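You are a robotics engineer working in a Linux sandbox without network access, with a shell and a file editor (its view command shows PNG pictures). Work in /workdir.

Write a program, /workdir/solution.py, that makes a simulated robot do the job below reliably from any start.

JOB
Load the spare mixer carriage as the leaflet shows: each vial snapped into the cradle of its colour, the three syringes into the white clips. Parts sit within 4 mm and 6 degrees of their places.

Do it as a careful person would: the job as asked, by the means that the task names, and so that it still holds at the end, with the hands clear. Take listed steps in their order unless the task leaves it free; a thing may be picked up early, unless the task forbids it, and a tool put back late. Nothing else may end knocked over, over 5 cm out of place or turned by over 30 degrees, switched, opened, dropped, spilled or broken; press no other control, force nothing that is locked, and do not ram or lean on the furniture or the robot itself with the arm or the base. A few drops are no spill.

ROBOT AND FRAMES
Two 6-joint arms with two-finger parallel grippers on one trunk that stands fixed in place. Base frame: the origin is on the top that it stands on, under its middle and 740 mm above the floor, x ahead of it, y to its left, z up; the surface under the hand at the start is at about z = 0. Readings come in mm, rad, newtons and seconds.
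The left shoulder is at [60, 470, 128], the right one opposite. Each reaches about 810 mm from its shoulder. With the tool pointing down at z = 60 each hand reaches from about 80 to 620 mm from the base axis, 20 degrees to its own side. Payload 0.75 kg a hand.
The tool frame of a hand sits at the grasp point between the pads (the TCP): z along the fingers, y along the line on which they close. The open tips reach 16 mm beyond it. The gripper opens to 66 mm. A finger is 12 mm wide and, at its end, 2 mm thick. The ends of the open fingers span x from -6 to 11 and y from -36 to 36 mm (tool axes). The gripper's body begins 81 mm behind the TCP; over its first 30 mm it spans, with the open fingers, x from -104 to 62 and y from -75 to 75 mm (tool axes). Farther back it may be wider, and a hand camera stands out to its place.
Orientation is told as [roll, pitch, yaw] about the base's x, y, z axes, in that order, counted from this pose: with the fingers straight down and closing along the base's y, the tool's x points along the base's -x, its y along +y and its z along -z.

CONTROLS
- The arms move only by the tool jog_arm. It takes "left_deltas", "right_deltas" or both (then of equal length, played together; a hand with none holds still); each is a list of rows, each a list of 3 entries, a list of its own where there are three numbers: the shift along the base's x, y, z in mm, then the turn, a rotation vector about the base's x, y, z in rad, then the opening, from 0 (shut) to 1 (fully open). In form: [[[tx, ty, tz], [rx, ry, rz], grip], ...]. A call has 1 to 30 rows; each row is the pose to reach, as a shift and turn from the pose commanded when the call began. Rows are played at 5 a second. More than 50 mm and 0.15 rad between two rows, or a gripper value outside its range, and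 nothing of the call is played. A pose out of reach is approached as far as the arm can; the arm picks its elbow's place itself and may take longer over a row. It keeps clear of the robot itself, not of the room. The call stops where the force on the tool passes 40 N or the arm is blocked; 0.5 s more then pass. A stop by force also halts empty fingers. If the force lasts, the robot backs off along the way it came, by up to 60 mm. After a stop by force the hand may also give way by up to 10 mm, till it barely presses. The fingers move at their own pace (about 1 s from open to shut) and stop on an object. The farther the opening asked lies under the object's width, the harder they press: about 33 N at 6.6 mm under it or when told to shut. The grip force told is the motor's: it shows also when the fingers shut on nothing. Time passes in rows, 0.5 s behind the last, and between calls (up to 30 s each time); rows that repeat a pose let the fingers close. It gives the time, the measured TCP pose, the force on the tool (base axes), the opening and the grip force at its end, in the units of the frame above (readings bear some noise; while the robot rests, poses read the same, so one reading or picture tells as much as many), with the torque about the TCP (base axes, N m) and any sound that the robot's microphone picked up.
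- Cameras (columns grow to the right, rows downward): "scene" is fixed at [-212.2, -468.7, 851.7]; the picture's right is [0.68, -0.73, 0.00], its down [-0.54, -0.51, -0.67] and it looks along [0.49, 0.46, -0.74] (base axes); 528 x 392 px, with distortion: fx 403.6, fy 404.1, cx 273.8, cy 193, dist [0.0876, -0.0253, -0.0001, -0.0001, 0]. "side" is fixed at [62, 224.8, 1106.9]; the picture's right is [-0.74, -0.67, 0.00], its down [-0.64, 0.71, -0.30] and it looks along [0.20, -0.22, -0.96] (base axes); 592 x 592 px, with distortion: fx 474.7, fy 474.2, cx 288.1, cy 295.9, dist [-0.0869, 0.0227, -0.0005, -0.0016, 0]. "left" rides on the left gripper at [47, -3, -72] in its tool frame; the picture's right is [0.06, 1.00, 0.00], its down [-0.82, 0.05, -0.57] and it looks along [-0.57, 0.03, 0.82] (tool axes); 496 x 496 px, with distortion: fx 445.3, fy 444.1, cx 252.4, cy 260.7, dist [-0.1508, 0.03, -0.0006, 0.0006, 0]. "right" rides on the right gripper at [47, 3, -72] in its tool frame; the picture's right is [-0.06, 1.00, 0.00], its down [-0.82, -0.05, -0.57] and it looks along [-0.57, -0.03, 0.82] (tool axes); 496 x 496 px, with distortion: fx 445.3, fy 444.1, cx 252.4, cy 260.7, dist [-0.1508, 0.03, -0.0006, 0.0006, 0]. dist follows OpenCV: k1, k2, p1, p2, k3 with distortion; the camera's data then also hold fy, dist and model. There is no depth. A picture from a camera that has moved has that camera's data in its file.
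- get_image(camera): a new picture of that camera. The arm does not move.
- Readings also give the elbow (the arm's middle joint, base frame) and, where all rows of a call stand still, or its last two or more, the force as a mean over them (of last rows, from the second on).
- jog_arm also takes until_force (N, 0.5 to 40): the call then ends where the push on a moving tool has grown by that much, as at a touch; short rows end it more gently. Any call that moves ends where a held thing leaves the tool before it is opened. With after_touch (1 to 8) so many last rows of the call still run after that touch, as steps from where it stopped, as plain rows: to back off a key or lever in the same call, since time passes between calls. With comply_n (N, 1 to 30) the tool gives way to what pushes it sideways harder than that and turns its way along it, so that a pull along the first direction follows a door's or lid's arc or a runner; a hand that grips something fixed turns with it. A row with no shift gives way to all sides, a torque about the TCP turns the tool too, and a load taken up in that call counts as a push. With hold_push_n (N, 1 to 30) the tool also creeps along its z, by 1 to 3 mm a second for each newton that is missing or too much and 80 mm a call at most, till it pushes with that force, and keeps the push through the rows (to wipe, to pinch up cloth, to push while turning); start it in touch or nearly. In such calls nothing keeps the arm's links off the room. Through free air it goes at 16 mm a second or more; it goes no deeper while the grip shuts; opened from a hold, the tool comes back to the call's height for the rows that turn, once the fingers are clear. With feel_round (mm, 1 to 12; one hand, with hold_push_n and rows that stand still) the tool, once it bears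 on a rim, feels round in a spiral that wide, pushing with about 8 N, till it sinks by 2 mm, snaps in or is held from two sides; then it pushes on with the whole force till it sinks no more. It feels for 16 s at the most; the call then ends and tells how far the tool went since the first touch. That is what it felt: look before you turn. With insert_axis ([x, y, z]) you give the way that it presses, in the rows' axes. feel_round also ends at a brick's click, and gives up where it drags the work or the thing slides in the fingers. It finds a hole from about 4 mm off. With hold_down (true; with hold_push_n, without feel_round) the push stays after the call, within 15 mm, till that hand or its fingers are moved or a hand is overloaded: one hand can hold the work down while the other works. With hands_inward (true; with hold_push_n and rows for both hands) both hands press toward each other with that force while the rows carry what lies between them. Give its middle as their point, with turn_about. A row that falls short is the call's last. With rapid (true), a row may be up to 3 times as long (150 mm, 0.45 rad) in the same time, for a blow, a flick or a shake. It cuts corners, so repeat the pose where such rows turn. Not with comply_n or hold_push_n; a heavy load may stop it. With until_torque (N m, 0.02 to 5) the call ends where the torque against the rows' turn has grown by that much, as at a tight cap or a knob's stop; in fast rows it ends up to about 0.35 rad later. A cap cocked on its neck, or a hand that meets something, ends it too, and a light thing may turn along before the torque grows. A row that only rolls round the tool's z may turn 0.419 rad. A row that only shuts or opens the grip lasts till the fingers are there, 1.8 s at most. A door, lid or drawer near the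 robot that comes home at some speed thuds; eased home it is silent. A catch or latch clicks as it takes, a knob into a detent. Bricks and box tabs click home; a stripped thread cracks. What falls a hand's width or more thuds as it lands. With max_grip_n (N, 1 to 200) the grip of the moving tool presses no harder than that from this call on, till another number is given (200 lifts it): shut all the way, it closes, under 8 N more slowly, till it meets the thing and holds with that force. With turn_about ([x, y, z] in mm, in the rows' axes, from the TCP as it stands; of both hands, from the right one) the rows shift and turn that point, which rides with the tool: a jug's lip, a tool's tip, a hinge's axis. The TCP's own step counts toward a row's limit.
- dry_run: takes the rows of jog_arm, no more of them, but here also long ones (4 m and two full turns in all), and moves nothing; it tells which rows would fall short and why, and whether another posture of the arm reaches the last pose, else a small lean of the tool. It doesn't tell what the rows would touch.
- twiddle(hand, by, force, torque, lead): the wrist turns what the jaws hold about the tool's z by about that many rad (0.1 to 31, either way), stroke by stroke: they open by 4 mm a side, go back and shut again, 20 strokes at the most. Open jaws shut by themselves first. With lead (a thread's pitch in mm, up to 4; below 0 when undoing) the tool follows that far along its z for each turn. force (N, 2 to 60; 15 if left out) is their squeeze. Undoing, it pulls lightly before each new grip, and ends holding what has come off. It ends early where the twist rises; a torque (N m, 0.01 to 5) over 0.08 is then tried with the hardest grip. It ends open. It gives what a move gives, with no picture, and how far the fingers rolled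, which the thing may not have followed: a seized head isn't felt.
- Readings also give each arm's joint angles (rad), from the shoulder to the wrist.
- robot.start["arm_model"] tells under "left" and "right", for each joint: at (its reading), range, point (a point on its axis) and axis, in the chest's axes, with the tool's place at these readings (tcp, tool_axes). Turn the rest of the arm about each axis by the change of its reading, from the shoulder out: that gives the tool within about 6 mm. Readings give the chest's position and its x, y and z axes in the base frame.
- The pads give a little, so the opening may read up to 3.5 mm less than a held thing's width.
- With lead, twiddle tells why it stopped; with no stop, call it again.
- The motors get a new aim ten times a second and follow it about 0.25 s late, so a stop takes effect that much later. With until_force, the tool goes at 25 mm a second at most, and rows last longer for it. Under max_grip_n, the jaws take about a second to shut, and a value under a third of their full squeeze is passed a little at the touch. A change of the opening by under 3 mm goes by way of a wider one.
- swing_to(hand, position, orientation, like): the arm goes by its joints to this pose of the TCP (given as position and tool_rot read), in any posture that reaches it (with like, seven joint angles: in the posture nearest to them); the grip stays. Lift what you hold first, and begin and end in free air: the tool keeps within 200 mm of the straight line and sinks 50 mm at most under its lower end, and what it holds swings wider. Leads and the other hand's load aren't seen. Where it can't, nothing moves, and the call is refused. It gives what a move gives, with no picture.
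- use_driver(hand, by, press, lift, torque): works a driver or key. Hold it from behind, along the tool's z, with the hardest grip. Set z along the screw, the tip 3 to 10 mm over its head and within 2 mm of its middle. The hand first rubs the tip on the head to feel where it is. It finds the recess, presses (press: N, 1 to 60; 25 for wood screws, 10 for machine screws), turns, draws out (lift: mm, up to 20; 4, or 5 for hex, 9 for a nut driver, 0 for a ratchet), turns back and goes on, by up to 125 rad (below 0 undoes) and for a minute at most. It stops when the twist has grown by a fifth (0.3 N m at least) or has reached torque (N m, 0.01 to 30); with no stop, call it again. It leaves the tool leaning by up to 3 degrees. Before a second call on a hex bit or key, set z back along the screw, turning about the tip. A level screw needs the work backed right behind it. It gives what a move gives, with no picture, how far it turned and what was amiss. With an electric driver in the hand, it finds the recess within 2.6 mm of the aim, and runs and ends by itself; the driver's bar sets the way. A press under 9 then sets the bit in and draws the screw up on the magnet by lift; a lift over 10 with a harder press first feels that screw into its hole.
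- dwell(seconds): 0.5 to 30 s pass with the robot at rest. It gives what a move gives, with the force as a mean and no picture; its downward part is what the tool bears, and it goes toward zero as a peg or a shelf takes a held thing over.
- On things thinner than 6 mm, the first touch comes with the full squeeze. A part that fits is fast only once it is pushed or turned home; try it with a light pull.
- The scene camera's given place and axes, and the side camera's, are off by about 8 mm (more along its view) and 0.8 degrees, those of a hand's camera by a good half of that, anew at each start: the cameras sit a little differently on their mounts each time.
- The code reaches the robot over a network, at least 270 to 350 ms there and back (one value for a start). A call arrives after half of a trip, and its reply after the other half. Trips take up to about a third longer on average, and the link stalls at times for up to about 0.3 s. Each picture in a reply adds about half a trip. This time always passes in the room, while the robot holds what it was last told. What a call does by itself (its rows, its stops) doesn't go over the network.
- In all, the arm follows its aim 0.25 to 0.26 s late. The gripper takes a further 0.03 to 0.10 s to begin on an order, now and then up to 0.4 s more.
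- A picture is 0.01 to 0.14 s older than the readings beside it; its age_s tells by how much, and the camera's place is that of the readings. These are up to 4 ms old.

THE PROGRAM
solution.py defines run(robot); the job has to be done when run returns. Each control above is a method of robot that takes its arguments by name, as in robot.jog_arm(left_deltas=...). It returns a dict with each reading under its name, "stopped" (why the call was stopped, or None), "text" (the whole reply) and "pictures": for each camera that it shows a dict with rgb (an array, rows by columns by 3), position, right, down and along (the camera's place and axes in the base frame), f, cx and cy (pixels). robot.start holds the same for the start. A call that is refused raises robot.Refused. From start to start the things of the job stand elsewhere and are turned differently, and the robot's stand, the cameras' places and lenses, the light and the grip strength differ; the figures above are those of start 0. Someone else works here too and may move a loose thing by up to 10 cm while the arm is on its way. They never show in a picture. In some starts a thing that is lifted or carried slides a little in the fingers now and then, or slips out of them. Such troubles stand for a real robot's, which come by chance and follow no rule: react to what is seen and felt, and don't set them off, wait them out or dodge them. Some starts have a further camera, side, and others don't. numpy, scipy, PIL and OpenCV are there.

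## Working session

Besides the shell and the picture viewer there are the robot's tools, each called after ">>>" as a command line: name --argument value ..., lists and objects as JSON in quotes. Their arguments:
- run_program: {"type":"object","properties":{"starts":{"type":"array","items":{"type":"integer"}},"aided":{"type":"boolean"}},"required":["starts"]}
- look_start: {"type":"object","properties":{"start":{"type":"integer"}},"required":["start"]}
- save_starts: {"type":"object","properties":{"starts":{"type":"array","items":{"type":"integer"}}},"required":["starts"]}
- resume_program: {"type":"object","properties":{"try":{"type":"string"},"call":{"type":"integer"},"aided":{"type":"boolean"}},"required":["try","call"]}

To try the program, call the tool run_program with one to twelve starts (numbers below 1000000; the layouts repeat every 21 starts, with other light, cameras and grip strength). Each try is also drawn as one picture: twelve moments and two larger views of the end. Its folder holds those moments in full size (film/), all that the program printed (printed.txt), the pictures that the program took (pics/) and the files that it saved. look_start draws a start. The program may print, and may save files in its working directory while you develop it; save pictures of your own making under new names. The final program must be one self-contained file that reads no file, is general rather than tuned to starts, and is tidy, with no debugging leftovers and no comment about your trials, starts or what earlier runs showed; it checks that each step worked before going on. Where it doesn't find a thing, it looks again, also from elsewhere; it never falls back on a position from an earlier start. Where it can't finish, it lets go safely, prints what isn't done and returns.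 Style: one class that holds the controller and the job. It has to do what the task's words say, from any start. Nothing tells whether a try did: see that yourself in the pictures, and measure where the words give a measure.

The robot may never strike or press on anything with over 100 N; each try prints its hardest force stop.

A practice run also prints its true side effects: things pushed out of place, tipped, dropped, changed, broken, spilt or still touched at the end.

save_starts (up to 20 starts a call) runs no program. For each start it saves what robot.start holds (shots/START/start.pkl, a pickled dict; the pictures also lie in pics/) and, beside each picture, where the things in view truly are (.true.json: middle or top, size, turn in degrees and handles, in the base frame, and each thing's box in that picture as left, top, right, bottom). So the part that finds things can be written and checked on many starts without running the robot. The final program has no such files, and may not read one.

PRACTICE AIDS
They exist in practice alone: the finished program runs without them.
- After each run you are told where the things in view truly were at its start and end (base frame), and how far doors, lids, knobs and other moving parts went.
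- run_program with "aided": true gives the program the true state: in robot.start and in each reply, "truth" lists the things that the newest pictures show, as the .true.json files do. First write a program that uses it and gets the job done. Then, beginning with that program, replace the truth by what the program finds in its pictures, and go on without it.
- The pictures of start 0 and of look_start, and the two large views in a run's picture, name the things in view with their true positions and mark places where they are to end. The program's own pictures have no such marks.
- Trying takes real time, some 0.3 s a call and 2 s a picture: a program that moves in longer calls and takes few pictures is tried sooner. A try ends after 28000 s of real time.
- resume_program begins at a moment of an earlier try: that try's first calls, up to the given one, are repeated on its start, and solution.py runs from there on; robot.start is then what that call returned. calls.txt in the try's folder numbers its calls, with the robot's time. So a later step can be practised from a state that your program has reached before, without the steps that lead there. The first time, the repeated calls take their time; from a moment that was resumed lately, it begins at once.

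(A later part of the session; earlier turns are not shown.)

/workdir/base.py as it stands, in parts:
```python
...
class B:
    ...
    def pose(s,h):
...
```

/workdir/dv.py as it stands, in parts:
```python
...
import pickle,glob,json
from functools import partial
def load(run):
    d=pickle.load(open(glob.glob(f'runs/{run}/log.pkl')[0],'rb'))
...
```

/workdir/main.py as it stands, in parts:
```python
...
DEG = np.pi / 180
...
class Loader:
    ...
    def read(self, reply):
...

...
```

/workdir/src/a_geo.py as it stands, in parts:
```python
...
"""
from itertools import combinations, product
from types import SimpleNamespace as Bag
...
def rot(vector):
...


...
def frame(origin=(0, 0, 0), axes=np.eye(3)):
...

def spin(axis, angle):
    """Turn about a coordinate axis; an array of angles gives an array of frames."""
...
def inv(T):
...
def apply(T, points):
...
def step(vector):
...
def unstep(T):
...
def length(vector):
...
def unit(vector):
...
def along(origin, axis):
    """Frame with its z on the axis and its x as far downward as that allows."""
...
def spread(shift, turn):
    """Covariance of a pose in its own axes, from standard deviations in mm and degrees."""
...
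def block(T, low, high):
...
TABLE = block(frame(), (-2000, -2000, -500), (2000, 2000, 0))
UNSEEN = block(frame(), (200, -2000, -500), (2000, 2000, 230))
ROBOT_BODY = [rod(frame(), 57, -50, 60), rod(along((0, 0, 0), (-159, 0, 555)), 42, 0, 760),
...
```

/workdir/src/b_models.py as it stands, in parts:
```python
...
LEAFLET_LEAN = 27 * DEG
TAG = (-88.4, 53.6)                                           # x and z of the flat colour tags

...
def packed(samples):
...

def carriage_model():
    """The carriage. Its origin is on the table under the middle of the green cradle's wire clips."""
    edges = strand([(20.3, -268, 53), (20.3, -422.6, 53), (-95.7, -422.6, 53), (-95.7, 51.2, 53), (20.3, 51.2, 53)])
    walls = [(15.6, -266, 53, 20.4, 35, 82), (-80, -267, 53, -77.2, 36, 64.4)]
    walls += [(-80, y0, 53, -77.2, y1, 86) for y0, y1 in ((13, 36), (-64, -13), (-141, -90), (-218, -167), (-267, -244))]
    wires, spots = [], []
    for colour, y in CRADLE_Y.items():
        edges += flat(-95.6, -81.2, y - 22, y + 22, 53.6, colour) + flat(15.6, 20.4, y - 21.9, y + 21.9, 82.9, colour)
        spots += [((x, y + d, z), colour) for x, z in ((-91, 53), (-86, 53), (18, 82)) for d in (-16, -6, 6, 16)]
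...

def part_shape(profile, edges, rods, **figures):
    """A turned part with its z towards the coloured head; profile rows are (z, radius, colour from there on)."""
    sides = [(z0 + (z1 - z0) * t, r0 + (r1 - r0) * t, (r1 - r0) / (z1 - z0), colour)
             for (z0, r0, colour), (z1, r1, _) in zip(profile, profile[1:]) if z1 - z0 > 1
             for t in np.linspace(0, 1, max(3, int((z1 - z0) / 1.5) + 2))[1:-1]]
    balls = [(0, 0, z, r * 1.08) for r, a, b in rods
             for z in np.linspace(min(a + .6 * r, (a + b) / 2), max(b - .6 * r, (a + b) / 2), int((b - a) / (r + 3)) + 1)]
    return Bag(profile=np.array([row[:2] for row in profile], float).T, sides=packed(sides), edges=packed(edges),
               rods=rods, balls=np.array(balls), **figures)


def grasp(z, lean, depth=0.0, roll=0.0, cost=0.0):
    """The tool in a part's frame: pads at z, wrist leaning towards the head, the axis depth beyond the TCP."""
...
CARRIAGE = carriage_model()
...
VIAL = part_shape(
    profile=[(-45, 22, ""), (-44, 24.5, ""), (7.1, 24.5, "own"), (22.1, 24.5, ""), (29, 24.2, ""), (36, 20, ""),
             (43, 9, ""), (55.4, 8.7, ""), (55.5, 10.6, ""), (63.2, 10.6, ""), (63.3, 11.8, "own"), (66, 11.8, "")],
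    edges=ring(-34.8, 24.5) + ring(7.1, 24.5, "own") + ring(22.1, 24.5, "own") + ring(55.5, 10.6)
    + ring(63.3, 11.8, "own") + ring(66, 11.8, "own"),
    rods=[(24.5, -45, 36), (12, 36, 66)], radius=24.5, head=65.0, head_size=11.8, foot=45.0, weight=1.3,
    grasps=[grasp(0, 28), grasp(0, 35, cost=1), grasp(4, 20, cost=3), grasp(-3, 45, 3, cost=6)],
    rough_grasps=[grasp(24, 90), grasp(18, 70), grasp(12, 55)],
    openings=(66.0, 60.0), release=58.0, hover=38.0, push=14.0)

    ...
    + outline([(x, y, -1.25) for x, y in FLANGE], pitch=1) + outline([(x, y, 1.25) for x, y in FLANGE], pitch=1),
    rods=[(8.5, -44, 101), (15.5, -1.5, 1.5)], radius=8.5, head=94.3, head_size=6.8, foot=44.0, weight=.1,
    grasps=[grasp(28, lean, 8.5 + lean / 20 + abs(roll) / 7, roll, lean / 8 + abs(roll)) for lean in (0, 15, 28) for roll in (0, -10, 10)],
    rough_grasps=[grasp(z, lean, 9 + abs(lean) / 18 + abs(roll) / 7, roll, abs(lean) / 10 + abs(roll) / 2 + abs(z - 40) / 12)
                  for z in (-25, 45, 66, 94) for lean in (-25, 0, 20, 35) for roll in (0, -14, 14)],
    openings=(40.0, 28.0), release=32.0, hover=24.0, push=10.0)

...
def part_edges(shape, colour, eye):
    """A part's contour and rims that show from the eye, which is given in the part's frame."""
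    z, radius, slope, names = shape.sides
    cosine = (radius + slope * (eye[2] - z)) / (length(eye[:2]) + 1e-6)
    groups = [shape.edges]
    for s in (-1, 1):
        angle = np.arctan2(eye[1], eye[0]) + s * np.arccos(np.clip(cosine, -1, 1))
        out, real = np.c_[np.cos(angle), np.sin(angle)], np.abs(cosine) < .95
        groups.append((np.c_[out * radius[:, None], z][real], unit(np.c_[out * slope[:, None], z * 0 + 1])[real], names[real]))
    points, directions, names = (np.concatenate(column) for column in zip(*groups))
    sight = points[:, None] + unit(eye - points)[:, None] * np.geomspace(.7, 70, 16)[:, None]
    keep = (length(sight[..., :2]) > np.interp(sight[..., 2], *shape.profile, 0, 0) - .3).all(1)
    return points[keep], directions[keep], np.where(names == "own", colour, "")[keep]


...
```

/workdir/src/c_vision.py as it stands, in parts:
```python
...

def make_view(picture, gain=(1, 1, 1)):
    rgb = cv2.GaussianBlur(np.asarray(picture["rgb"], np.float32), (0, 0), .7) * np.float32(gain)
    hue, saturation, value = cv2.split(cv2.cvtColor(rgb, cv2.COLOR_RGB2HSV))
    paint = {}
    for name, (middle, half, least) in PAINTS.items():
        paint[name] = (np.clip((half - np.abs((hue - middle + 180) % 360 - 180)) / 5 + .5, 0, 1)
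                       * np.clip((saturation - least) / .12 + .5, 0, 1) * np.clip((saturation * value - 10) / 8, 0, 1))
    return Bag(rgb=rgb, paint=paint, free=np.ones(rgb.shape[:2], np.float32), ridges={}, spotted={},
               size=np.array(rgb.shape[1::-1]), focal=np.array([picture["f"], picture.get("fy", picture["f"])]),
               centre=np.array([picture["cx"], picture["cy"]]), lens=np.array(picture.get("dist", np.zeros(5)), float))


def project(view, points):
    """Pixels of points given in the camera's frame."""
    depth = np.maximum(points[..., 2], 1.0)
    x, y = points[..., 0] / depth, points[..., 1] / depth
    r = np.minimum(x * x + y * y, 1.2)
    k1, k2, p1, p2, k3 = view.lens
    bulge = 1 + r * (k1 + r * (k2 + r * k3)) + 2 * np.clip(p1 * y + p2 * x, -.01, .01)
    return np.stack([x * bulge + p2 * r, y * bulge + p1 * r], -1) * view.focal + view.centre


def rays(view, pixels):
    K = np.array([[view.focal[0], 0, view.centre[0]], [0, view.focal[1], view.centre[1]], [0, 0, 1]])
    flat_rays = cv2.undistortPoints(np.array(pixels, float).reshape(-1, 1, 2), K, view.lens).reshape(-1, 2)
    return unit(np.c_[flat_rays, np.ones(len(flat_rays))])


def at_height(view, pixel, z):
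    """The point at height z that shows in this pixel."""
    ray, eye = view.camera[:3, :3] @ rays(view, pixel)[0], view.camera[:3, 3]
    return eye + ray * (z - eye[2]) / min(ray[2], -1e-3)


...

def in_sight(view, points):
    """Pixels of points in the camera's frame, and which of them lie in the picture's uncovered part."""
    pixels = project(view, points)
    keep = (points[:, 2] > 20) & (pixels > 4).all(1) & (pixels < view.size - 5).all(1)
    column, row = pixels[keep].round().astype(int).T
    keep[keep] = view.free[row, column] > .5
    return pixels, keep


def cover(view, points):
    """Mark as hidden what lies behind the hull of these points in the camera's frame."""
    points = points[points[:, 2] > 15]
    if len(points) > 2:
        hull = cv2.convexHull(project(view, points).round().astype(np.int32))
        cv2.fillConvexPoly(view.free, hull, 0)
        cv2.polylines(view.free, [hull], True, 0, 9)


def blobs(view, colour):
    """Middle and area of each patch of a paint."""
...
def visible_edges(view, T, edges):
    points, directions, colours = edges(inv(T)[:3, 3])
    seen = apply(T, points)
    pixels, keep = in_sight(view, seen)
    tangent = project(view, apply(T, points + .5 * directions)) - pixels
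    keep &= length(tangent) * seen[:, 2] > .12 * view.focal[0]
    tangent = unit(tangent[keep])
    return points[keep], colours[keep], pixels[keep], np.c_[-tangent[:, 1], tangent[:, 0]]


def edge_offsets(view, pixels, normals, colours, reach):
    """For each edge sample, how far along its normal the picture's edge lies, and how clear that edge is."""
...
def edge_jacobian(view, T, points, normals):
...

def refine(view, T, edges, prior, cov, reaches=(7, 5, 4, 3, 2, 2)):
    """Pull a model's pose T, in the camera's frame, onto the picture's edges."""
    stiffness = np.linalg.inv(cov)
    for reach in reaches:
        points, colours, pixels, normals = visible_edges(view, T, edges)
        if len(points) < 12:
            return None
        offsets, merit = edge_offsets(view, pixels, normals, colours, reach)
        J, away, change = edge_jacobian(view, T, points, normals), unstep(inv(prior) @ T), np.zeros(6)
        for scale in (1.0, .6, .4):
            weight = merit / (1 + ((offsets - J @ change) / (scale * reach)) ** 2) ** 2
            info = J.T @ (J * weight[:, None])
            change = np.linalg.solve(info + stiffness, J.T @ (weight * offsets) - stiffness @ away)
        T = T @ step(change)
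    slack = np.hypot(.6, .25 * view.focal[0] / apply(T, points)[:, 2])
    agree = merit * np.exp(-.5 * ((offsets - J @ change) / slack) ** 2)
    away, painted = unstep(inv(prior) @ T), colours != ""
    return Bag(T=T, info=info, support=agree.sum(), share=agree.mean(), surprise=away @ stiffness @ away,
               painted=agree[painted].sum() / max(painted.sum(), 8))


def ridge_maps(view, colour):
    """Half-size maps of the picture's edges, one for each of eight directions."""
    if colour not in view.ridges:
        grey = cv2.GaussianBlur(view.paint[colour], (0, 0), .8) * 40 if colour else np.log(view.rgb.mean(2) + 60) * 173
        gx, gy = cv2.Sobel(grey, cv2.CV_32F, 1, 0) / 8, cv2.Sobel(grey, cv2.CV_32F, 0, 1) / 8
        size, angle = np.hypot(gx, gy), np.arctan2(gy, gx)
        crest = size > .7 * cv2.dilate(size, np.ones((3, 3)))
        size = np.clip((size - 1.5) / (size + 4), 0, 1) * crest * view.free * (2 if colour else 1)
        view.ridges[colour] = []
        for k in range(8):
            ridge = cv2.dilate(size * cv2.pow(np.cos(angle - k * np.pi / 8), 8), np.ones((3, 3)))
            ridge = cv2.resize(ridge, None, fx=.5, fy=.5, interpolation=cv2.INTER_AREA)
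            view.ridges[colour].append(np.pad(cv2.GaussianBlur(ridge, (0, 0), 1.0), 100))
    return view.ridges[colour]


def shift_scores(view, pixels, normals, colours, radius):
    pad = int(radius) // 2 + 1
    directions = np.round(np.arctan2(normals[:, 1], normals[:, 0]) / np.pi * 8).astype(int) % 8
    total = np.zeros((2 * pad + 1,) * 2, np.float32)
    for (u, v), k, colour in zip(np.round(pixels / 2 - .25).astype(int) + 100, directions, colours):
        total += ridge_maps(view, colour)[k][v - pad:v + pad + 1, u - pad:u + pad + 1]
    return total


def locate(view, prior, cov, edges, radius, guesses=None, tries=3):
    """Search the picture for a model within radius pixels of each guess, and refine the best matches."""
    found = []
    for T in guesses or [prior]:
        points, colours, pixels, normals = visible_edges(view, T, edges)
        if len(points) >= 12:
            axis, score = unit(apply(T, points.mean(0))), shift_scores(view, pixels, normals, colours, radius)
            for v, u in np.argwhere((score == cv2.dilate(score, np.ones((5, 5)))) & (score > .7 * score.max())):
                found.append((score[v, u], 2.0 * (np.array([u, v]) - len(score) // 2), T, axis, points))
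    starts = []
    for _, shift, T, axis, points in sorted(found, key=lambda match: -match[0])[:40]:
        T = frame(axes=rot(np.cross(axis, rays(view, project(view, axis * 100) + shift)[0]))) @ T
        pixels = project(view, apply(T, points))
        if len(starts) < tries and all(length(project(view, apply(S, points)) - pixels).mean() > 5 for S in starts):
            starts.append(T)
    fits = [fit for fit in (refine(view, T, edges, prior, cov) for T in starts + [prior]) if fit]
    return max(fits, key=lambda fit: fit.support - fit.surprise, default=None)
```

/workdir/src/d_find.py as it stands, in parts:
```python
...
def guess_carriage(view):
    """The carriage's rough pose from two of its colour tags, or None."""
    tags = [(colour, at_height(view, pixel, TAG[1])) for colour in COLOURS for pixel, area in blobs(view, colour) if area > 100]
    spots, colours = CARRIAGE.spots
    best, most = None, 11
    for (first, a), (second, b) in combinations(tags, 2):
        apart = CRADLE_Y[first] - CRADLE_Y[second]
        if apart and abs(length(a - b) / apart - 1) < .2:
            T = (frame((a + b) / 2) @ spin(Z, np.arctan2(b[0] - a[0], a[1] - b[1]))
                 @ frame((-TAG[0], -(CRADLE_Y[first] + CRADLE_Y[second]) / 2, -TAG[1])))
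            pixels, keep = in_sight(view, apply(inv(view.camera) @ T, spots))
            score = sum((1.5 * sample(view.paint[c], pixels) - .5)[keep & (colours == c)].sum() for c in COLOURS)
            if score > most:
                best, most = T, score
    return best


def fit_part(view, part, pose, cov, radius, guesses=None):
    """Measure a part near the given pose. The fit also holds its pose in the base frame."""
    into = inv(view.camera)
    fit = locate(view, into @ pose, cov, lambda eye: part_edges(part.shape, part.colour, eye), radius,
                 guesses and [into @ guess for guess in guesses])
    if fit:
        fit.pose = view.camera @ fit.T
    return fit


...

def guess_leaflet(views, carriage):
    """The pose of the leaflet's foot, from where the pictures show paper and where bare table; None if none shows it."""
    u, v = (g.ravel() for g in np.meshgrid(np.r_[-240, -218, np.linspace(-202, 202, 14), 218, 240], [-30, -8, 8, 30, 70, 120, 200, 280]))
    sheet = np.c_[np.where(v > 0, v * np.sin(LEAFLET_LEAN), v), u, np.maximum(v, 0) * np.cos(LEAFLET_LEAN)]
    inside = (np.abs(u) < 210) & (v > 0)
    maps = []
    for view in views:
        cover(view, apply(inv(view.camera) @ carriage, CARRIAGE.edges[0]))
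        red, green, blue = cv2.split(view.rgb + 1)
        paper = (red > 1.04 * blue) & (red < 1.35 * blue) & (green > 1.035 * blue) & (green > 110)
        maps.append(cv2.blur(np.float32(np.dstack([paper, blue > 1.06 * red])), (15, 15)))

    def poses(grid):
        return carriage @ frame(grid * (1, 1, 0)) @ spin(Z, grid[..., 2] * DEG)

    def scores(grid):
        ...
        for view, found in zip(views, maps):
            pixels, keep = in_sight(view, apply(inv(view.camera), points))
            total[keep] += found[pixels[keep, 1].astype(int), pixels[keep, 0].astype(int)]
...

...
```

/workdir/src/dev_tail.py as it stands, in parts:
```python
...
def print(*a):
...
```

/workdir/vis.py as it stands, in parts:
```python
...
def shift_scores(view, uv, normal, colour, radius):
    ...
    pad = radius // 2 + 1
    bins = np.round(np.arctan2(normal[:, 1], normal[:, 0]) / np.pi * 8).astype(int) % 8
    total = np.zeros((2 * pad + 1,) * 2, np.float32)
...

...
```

```bash
cd /workdir; python3 - <<'E'
from dv import *
l,S,d=load('008_start0')
M=[m for m in d['moves'] if m[4]]+[(a,q0,q,qe,1) for a,n,q0,q,c,qe in pickle.load(open('runs/010_start0/rec.pkl','rb')) if n=='lead']
for j in range(6):
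    dq=np.array([m[2][j]-m[1][j] for m in M])/DEG; e=np.array([m[3][j]-m[2][j] for m in M])/DEG*np.sign(dq)
    big=np.array([np.abs(m[2]-m[1]).max() for m in M])/DEG
    print(j,' | '.join('%d: %.2f±%.2f'%(k.sum(),e[k].mean(),e[k].std()) for a,b in((0,.1),(.1,.25),(.25,.6),(.6,2),(2,20)) for k in [(abs(dq)>=a)&(abs(dq)<b)&(big<25)] if k.sum()))
E
grep -B1 "  press" runs/008_start0/log.txt | cut -c1-140
```

```text
0 66: 0.02±0.11 | 16: -0.02±0.15 | 22: -0.08±0.16 | 6: 0.06±0.10 | 14: -0.04±0.22
1 37: -0.02±0.07 | 21: 0.04±0.17 | 23: -0.15±0.26 | 11: 0.05±0.20 | 38: 0.00±0.24
2 32: 0.01±0.12 | 21: 0.05±0.16 | 15: 0.04±0.26 | 23: 0.02±0.28 | 38: -0.02±0.21
3 47: 0.02±0.14 | 35: 0.01±0.15 | 22: -0.01±0.16 | 9: -0.07±0.26 | 17: -0.09±0.19
4 25: -0.02±0.17 | 26: 0.04±0.20 | 16: -0.08±0.31 | 18: 0.03±0.15 | 45: -0.04±0.19
5 37: 0.03±0.19 | 30: 0.06±0.22 | 24: -0.05±0.25 | 15: 0.02±0.16 | 24: -0.08±0.23
    89 left to [278. 185.  74.] err [-0.7  -0.29  1.16] [ 0.19 -0.27  0.15 -0.24 -0.05  0.24] F [0.6, 0.7, 1.6] gap 47.9 t 194.5
  press [-0.68  0.37 -0.65 -0.25  0.04  0.1 ]
--
    119 left to [280. 108.  78.] err [-1.64 -0.31 -0.16] [ 0.18 -0.05 -0.01  0.3   0.03 -0.01] F [0.4, 0.3, -4.3] gap 47.8 t 252.2
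  press [-1.54  0.27 -0.69 -0.26  0.09  0.28]
--
    151 left to [278.  32.  75.] err [0.36 0.12 1.29] [-0.17 -0.24  0.04  0.34 -0.14 -0.3 ] F [0.8, -2.8, -2.9] gap 47.9 t 310.6
  press [ 0.09  0.22 -0.43 -0.3  -0.07  0.08]
--
    185 left to [278. -46.  76.] err [-0.16 -0.24  1.37] [ 0.04 -0.05 -0.16 -0.04  0.18  0.1 ] F [1.6, -0.7, -2.2] gap 47.7 t 369.8
  press [-0.64  0.44 -0.4  -0.17 -0.12 -0.03]
--
    220 right to [  66. -260.   16.] err [2.49 0.82 0.15] [-0.42 -0.14  0.24 -0.67 -0.3   0.47] F [1.0, 0.4, 1.9] gap 9.8 t 439.3
  press [ 2.06 -0.75  1.17  0.15  0.16  0.07]
--
    252 right to [ 279. -112.   82.] err [0.46 0.04 0.72] [-0.12 -0.13  0.04  0.15 -0.12 -0.03] F [1.2, 1.3, -1.3] gap 15.8 t 491.2
  press [-0.14  0.16  0.77  0.24 -0.12  0.16]
--
    283 right to [ 280. -162.   83.] err [2.45 0.35 0.43] [-0.14  0.17 -0.32 -0.27  0.01  0.02] F [0.8, 0.5, -2.6] gap 15.6 t 540.8
  press [ 1.16 -0.16  0.85 -0.04 -0.06  0.16]
--
    315 right to [ 280. -212.   83.] err [-0.06  0.42 -0.17] [ 0.09 -0.01  0.06 -0.07 -0.17  0.01] F [-0.5, 1.0, -2.1] gap 15.3 t 592.2
  press [-0.36 -0.12  0.97  0.06  0.07 -0.11]
```

```bash
cd /workdir; cp -r src src_008; python3 - <<'E'
import re
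def sub(path, pairs):
    s=open(path).read()
    for a,b in pairs:
        assert a in s,(path,a)
        s=s.replace(a,b)
    open(path,'w').write(s)
# ---- carriage 3 mm lower
s=open('src/b_models.py').read()
i,j=s.index('def carriage_model'),s.index('def part_shape')
body=s[i:j]
zs={'53':'50','82':'79','64.4':'61.4','86':'83','53.6':'50.6','82.9':'79.9','60.9':'57.9','80':'77','64.5':'61.5','86.5':'83.5','52.8':'49.8','61.1':'58.1','60.6':'57.6','105':'102','65.4':'62.4','65':'62','79.8':'76.8','86.9':'83.9','87':'84','76.5':'73.5','76.8':'73.8','60':'57','65.5':'62.5','54':'51'}
body=re.sub(r'(?<=, )(\d+\.?\d*)(?=[,)])',lambda m:zs.get(m.group(1),m.group(1)),body).replace('22, 50, 51)','22, 53, 51)')
open('src/b_models.py','w').write(s[:i]+body+s[j:])
print(body)
sub('src/b_models.py',[('TAG = (-88.4, 53.6) ','TAG = (-88.4, 50.6) '),
('''radius=24.5, head=65.0, head_size=11.8, foot=45.0, weight=1.3,''','''radius=24.5, head=65.0, head_size=11.8, foot=44.5, weight=1.3,
    mark=14.6, mark_size=15.0, mark_bulge=19.0, roll_freedom=.003,'''),
('''rough_grasps=[grasp(24, 90), grasp(18, 70), grasp(12, 55)],
    openings=(66.0, 60.0), release=58.0, hover=38.0, push=14.0)''','''rough_grasps=[grasp(24, 90), grasp(18, 70), grasp(12, 55)] + [grasp(59, lean, 4, cost=6) for lean in (0, 25, 45, 65, 90)]
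    + [grasp(z, lean, 7, cost=3) for z in (-22, -5, 15) for lean in (-25, 0, 25)],
    openings=(66.0, 60.0, 55.0), release=58.0, hover=35.0, short=2.5)'''),
('''radius=8.5, head=94.3, head_size=6.8, foot=44.0, weight=.1,''','''radius=8.5, head=94.3, head_size=6.8, foot=44.0, weight=.1,
    mark=94.3, mark_size=6.8, mark_bulge=0.0, roll_freedom=1.0,'''),
('release=32.0, hover=24.0, push=10.0)','release=30.0, hover=17.0, short=0.0)')])
# ---- vision in the base frame, several views at once
sub('src/c_vision.py',[
('def make_view(picture, gain=(1, 1, 1)):','def make_view(picture, camera, gain=(1, 1, 1)):'),
('ridges={}, spotted={},\n','ridges={}, spotted={},\n               camera=camera, into=inv(camera), eye=camera[:3, 3],\n'),
('''    """Pixels of points given in the camera's frame."""
''','''    points = apply(view.into, points)
'''),
('def rays(view, pixels):\n','def rays(view, pixels):\n'),
('    return unit(np.c_[flat_rays, np.ones(len(flat_rays))])\n','''    return unit(np.c_[flat_rays, np.ones(len(flat_rays))]) @ view.into[:3, :3]


def pixel_size(view, points):
    """Millimetres a pixel at these points."""
    return apply(view.into, points)[..., 2] / view.focal[0]
'''),
('''    ray, eye = view.camera[:3, :3] @ rays(view, pixel)[0], view.camera[:3, 3]
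    return eye + ray * (z - eye[2]) / min(ray[2], -1e-3)''','''    ray = rays(view, pixel)[0]
    return view.eye + ray * (z - view.eye[2]) / min(ray[2], -1e-3)'''),
("Pixels of points in the camera's frame, and","Pixels of points, and"),
('keep = (points[:, 2] > 20) &','keep = (pixel_size(view, points) > .045) &'),
(" of these points in the camera's frame."," of these points."),
('points = points[points[:, 2] > 15]','points = points[pixel_size(view, points) > .034]'),
('edges(inv(T)[:3, 3])','edges(apply(inv(T), view.eye))'),
('length(tangent) * seen[:, 2] > .12 * view.focal[0]','length(tangent) * pixel_size(view, seen) > .12'),
('''            axis, score = unit(apply(T, points.mean(0))), shift''','''            axis, score = unit(apply(T, points.mean(0)) - view.eye), shift'''),
('''        T = frame(axes=rot(np.cross(axis, rays(view, project(view, axis * 100) + shift)[0]))) @ T
''','''        swing = rot(np.cross(axis, rays(view, project(view, view.eye + axis * 100) + shift)[0]))
        T = frame(view.eye, swing) @ frame(-view.eye) @ T
'''),
('refine(view, T, edges, prior, cov) for','refine([view], T, edges, prior, cov) for')])
s=open('src/c_vision.py').read()
i,j=s.index('def refine'),s.index('def ridge_maps')
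s=s[:i]+'''def edge_evidence(view, T, edges, reach):
    points, colours, pixels, normals = visible_edges(view, T, edges)
    if len(points) < 12:
        return None
    slack = np.hypot(.6, .25 / pixel_size(view, apply(T, points)))
    return *edge_offsets(view, pixels, normals, colours, reach), edge_jacobian(view, T, points, normals), slack, colours != ""


def refine(views, T, edges, prior, cov, reaches=(7, 5, 4, 3, 2, 2)):
    """Pull a model's pose T onto the pictures' edges. The fit tells what share of all edges, and of the painted ones, agree."""
    stiffness = np.linalg.inv(cov)
    for reach in reaches:
        evidence = list(filter(None, (edge_evidence(view, T, edges, reach) for view in views)))
        if not evidence:
            return None
        offsets, merit, J, slack, painted = (np.concatenate(column) for column in zip(*evidence))
        away, change = unstep(inv(prior) @ T), np.zeros(6)
        for scale in (1.0, .6, .4):
            weight = merit / (1 + ((offsets - J @ change) / (scale * reach)) ** 2) ** 2
            info = J.T @ (J * weight[:, None])
            change = np.linalg.solve(info + stiffness, J.T @ (weight * offsets) - stiffness @ away)
        T = T @ step(change)
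    agree, away = merit * np.exp(-.5 * ((offsets - J @ change) / slack) ** 2), unstep(inv(prior) @ T)
    return Bag(pose=T, info=info, support=agree.sum(), worth=agree.sum() - away @ stiffness @ away,
               share=agree.mean(), painted=agree[painted].sum() / max(painted.sum(), 8))


def best_fit(fits):
    return max(filter(None, fits), key=lambda fit: fit.worth, default=None)


'''+s[j:]
s=s.replace('''    fits = [fit for fit in (refine([view], T, edges, prior, cov) for T in starts + [prior]) if fit]
    return max(fits, key=lambda fit: fit.support - fit.surprise, default=None)''','''    return best_fit(refine([view], T, edges, prior, cov) for T in starts + [prior])''')
open('src/c_vision.py','w').write(s)

s=open('src/d_find.py').read()
i,j=s.index('def fit_part'),s.index('def guess_leaflet')
s=s[:i]+'''def convincing(fit, share=.25):
    return fit is not None and fit.share > share and fit.painted > .3 and fit.support > 50


def edge_score(view, part, pose, radius=0):
    points, colours, pixels, normals = visible_edges(view, pose, part.edges)
    return shift_scores(view, pixels, normals, colours, radius).max() / (len(points) + 60)


def sized(view, point, area, size):
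    """Whether a patch of that area can be a mark of that size at this point."""
    return .55 < np.sqrt(area / np.pi) * pixel_size(view, point) / size < 1.35


def spot_parts(view, part):
    """Fits of all that looks like this part, standing (a vial) or lying (a syringe) on the table."""
    shape, fits = part.shape, []
    if part.colour in view.spotted:
        return view.spotted[part.colour]
    for pixel, area in blobs(view, part.colour):
        head = at_height(view, pixel, shape.foot + shape.head if shape is VIAL else shape.radius)
        if not sized(view, head, area, shape.head_size):
            continue
        if shape is VIAL:
            fits.append(locate(view, frame(head - (0, 0, shape.head)), spread((8, 8, 1), .3), part.edges, 6))
        else:
            guesses = sorted((along(head - shape.head * axis, axis) for axis in directions(3, [0])), key=lambda T: edge_score(view, part, T))
            fits.append(best_fit(locate(view, T, spread((1, 6, 6), (3, .3, .3)), part.edges, 4) for T in guesses[-3:]))
    return view.spotted.setdefault(part.colour, [fit for fit in fits if convincing(fit, .3)])


def directions(pitch, tilts):
    yaw, tilt = np.array(list(product(range(0, 360, pitch), tilts))).T * DEG
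    return np.c_[np.cos(yaw) * np.cos(tilt), np.sin(yaw) * np.cos(tilt), np.sin(tilt)]


def crossing(origins, ways):
    """The point nearest to these lines, and its distance from the farthest of them."""
    across = np.eye(3) - np.einsum("na,nb->nab", ways, ways)
    point = np.linalg.solve(across.sum(0) + 1e-9 * np.eye(3), np.einsum("nab,nb->a", across, origins))
    return point, length(np.cross(ways, point - origins)).max()


def mark_points(views, part):
    """Points where two pictures agree in showing a patch like the part's painted mark."""
    lines = [(view, rays(view, pixel)[0], area) for view in views for pixel, area in blobs(view, part.colour)]
    points = []
    for pair in combinations(lines, 2):
        (a, b), ways, _ = zip(*pair)
        if a is not b and ways[0] @ ways[1] < np.cos(10 * DEG):
            point, miss = crossing(np.array([a.eye, b.eye]), ways)
            if miss < 6 and -12 < point[2] < 165 and all(sized(view, point, area, part.shape.mark_size) for view, _, area in pair):
                points.append(point)
    return points


def fit_anyhow(views, part, point):
    """Fit a part that may lie any way with its mark near the point, to pictures from several sides."""
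    shape, lines = part.shape, []
    for view in views:
        ways = [rays(view, pixel)[0] for pixel, area in blobs(view, part.colour) if sized(view, point, area, shape.mark_size)]
        way = max(ways, key=lambda way: way @ (point - view.eye), default=None)
        if way is not None and length(np.cross(way, point - view.eye)) < 30:
            lines.append((view.eye, way))
    guesses = []
    if len(lines) > 1:
        eyes, ways = packed(lines)
        for axis in directions(5, range(-48, 49, 12)):
            mark = crossing(eyes + shape.mark_bulge * unit(ways - np.outer(ways @ axis, axis)), ways)[0]
            guesses.append(along(mark - shape.mark * axis, axis))
    guesses = [T for T in guesses if lowest(part, T) > -12]
    guesses = sorted(guesses, key=lambda T: sum(edge_score(view, part, T, 6) for view in views))[-8:]
    guesses = [T @ spin(Z, roll * DEG) for T in guesses for roll in ((0,) if shape is VIAL else (0, -35, 35, 90))]
    guesses += [fit.pose for view in views for fit in spot_parts(view, part) if length(mark_of(part, fit.pose) - point) < 30]
    cov = spread(8, (6, 8, 15 * shape.roll_freedom))
    return best_fit(refine(views, T, part.edges, T, cov, (12, 9, 7, 5, 4, 3, 2, 2)) for T in guesses)


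def mark_of(part, pose):
    return apply(pose, (0, 0, part.shape.mark))


def middle_of(part):
    return apply(part.pose, (0, 0, (part.shape.head - part.shape.foot) / 2))


def lowest(part, pose):
    z, radius = part.shape.profile
    return (pose[2, 3] + z * pose[2, 2] - radius * length(pose[2, :2])).min()


def levelled(part, pose):
    """The pose put right on the table, if it is nearly so."""
    if abs(lowest(part, pose)) < 9:
        if pose[2, 2] > .99:
            return frame((*pose[:2, 3], part.shape.foot))
        if abs(pose[2, 2]) < .06 and (part.shape is VIAL or abs(pose[2, 1]) < .3):
            return along((*pose[:2, 3], part.shape.radius), pose[:3, 2] * (1, 1, 0))
    return along(pose[:3, 3], pose[:3, 2]) if part.shape is VIAL else pose


'''+s[j:]
open('src/d_find.py','w').write(s)
sub('src/d_find.py',[('apply(inv(view.camera) @ T, spots)','apply(T, spots)'),('apply(inv(view.camera) @ carriage, CARRIAGE','apply(carriage, CARRIAGE'),('in_sight(view, apply(inv(view.camera), points))','in_sight(view, points)'),
("where bare table; None if none shows it.","where bare table, and how well it fits.")])
sub('src/b_models.py',[('points, directions, names = (','points, tangents, names = ('),('points[keep], directions[keep]','points[keep], tangents[keep]')])
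sub('src/c_vision.py',[('points, directions, colours = edges','points, ways, colours = edges'),('.5 * directions)','.5 * ways)'),('    directions = np.round(','    bins = np.round('),('+ 100, directions, colours)','+ 100, bins, colours)')])
sub('src/a_geo.py',[('from itertools import','from functools import partial\nfrom itertools import'),
('UNSEEN = block(','LOOSE_LAYER = block(frame(), (-2000, -2000, -500), (2000, 2000, 100))\nUNSEEN = block(')])
E
```

```text
def carriage_model():
    """The carriage. Its origin is on the table under the middle of the green cradle's wire clips."""
    edges = strand([(20.3, -268, 50), (20.3, -422.6, 50), (-95.7, -422.6, 50), (-95.7, 51.2, 50), (20.3, 51.2, 50)])
    walls = [(15.6, -266, 50, 20.4, 35, 79), (-80, -267, 50, -77.2, 36, 61.4)]
    walls += [(-80, y0, 50, -77.2, y1, 83) for y0, y1 in ((13, 36), (-64, -13), (-141, -90), (-218, -167), (-267, -244))]
    wires, spots = [], []
    for colour, y in CRADLE_Y.items():
        edges += flat(-95.6, -81.2, y - 22, y + 22, 50.6, colour) + flat(15.6, 20.4, y - 21.9, y + 21.9, 79.9, colour)
        spots += [((x, y + d, z), colour) for x, z in ((-91, 50), (-86, 50), (18, 79)) for d in (-16, -6, 6, 16)]
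        for x in (15.6, 20.4):
            edges += strand([(x, y - 21.9, 79.9), (x, y - 21.9, 57.9), (x, y + 21.9, 57.9), (x, y + 21.9, 79.9)], colour)
        for x in (-80.1, -77.2):
            edges += strand([(x, y - 12.7, 77), (x, y - 12.7, 61.5), (x, y + 12.7, 61.5), (x, y + 12.7, 77)])
            edges += strand([(x, y + 17, 83.5), (x, y + 32, 83.5)]) + strand([(x, y - 17, 83.5), (x, y - 32, 83.5)])
        for s in (-1, 1):
            foot, ridge, back = y + s * 12.1, y + s * 20.45, y + s * 23.1
            edges += outline([(-54.2, foot, 49.8), (-14.1, foot, 49.8), (-14.1, ridge, 58.1), (-54.2, ridge, 58.1)])
            edges += strand([(-54.2, back, 57.6), (-14.1, back, 57.6)])
            wires.append((-10, y + s * 26 - 5, 50, 10, y + s * 26 + 5, 102))
    for y in CLIP_Y:
        edges += flat(-70.15, -56, y - 6, y + 6, 62.4)
        walls.append((-70, y - 6, 50, -56, y + 6, 62))
        for s in (-1, 1):
            knee, lip = y + s * 7, y + s * 14.4
            edges += outline([(-69.2, knee, 76.8), (-69.2, lip, 83.9), (-56.9, lip, 83.9), (-56.9, knee, 76.8)])
            walls.append((-69, y + s * 10 - 2, 50, -57, y + s * 10 + 2, 77))
            wires.append((-69, y + s * 11 - 4, 50, -57, y + s * 11 + 4, 84))
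        for x0, x1 in ((-10.7, -5.55), (1.0, 6.15)):
            walls.append((x0, y - 15, 50, x1, y + 15, 62))
            for s in (-1, 1):
                inner, outer = y + s * 11.5, y + s * 15
                walls.append((x0, y + s * 12.2 - 2.8, 50, x1, y + s * 12.2 + 2.8, 73.5))
                edges += strand([(x0, outer, 73.8), (x1, outer, 73.8)])
                for x in (x0, x1):
                    edges += strand([(x, inner, 73.8), (x, outer, 73.8), (x, outer, 57)])
            for x in (x0, x1):
                edges += strand([(x, y - 8.9, 62.5), (x, y + 8.9, 62.5)])
    return Bag(edges=packed(edges), walls=np.array(walls, float), spots=packed(spots),
               boxes=[(-100, -424, -50, 22, 53, 51)] + walls + wires,
               hull=[(-100, -424, -50, 22, 53, 51), (-81, -413, -50, 21, 37, 84), (-10, -262, -50, 10, 31, 102)])
```

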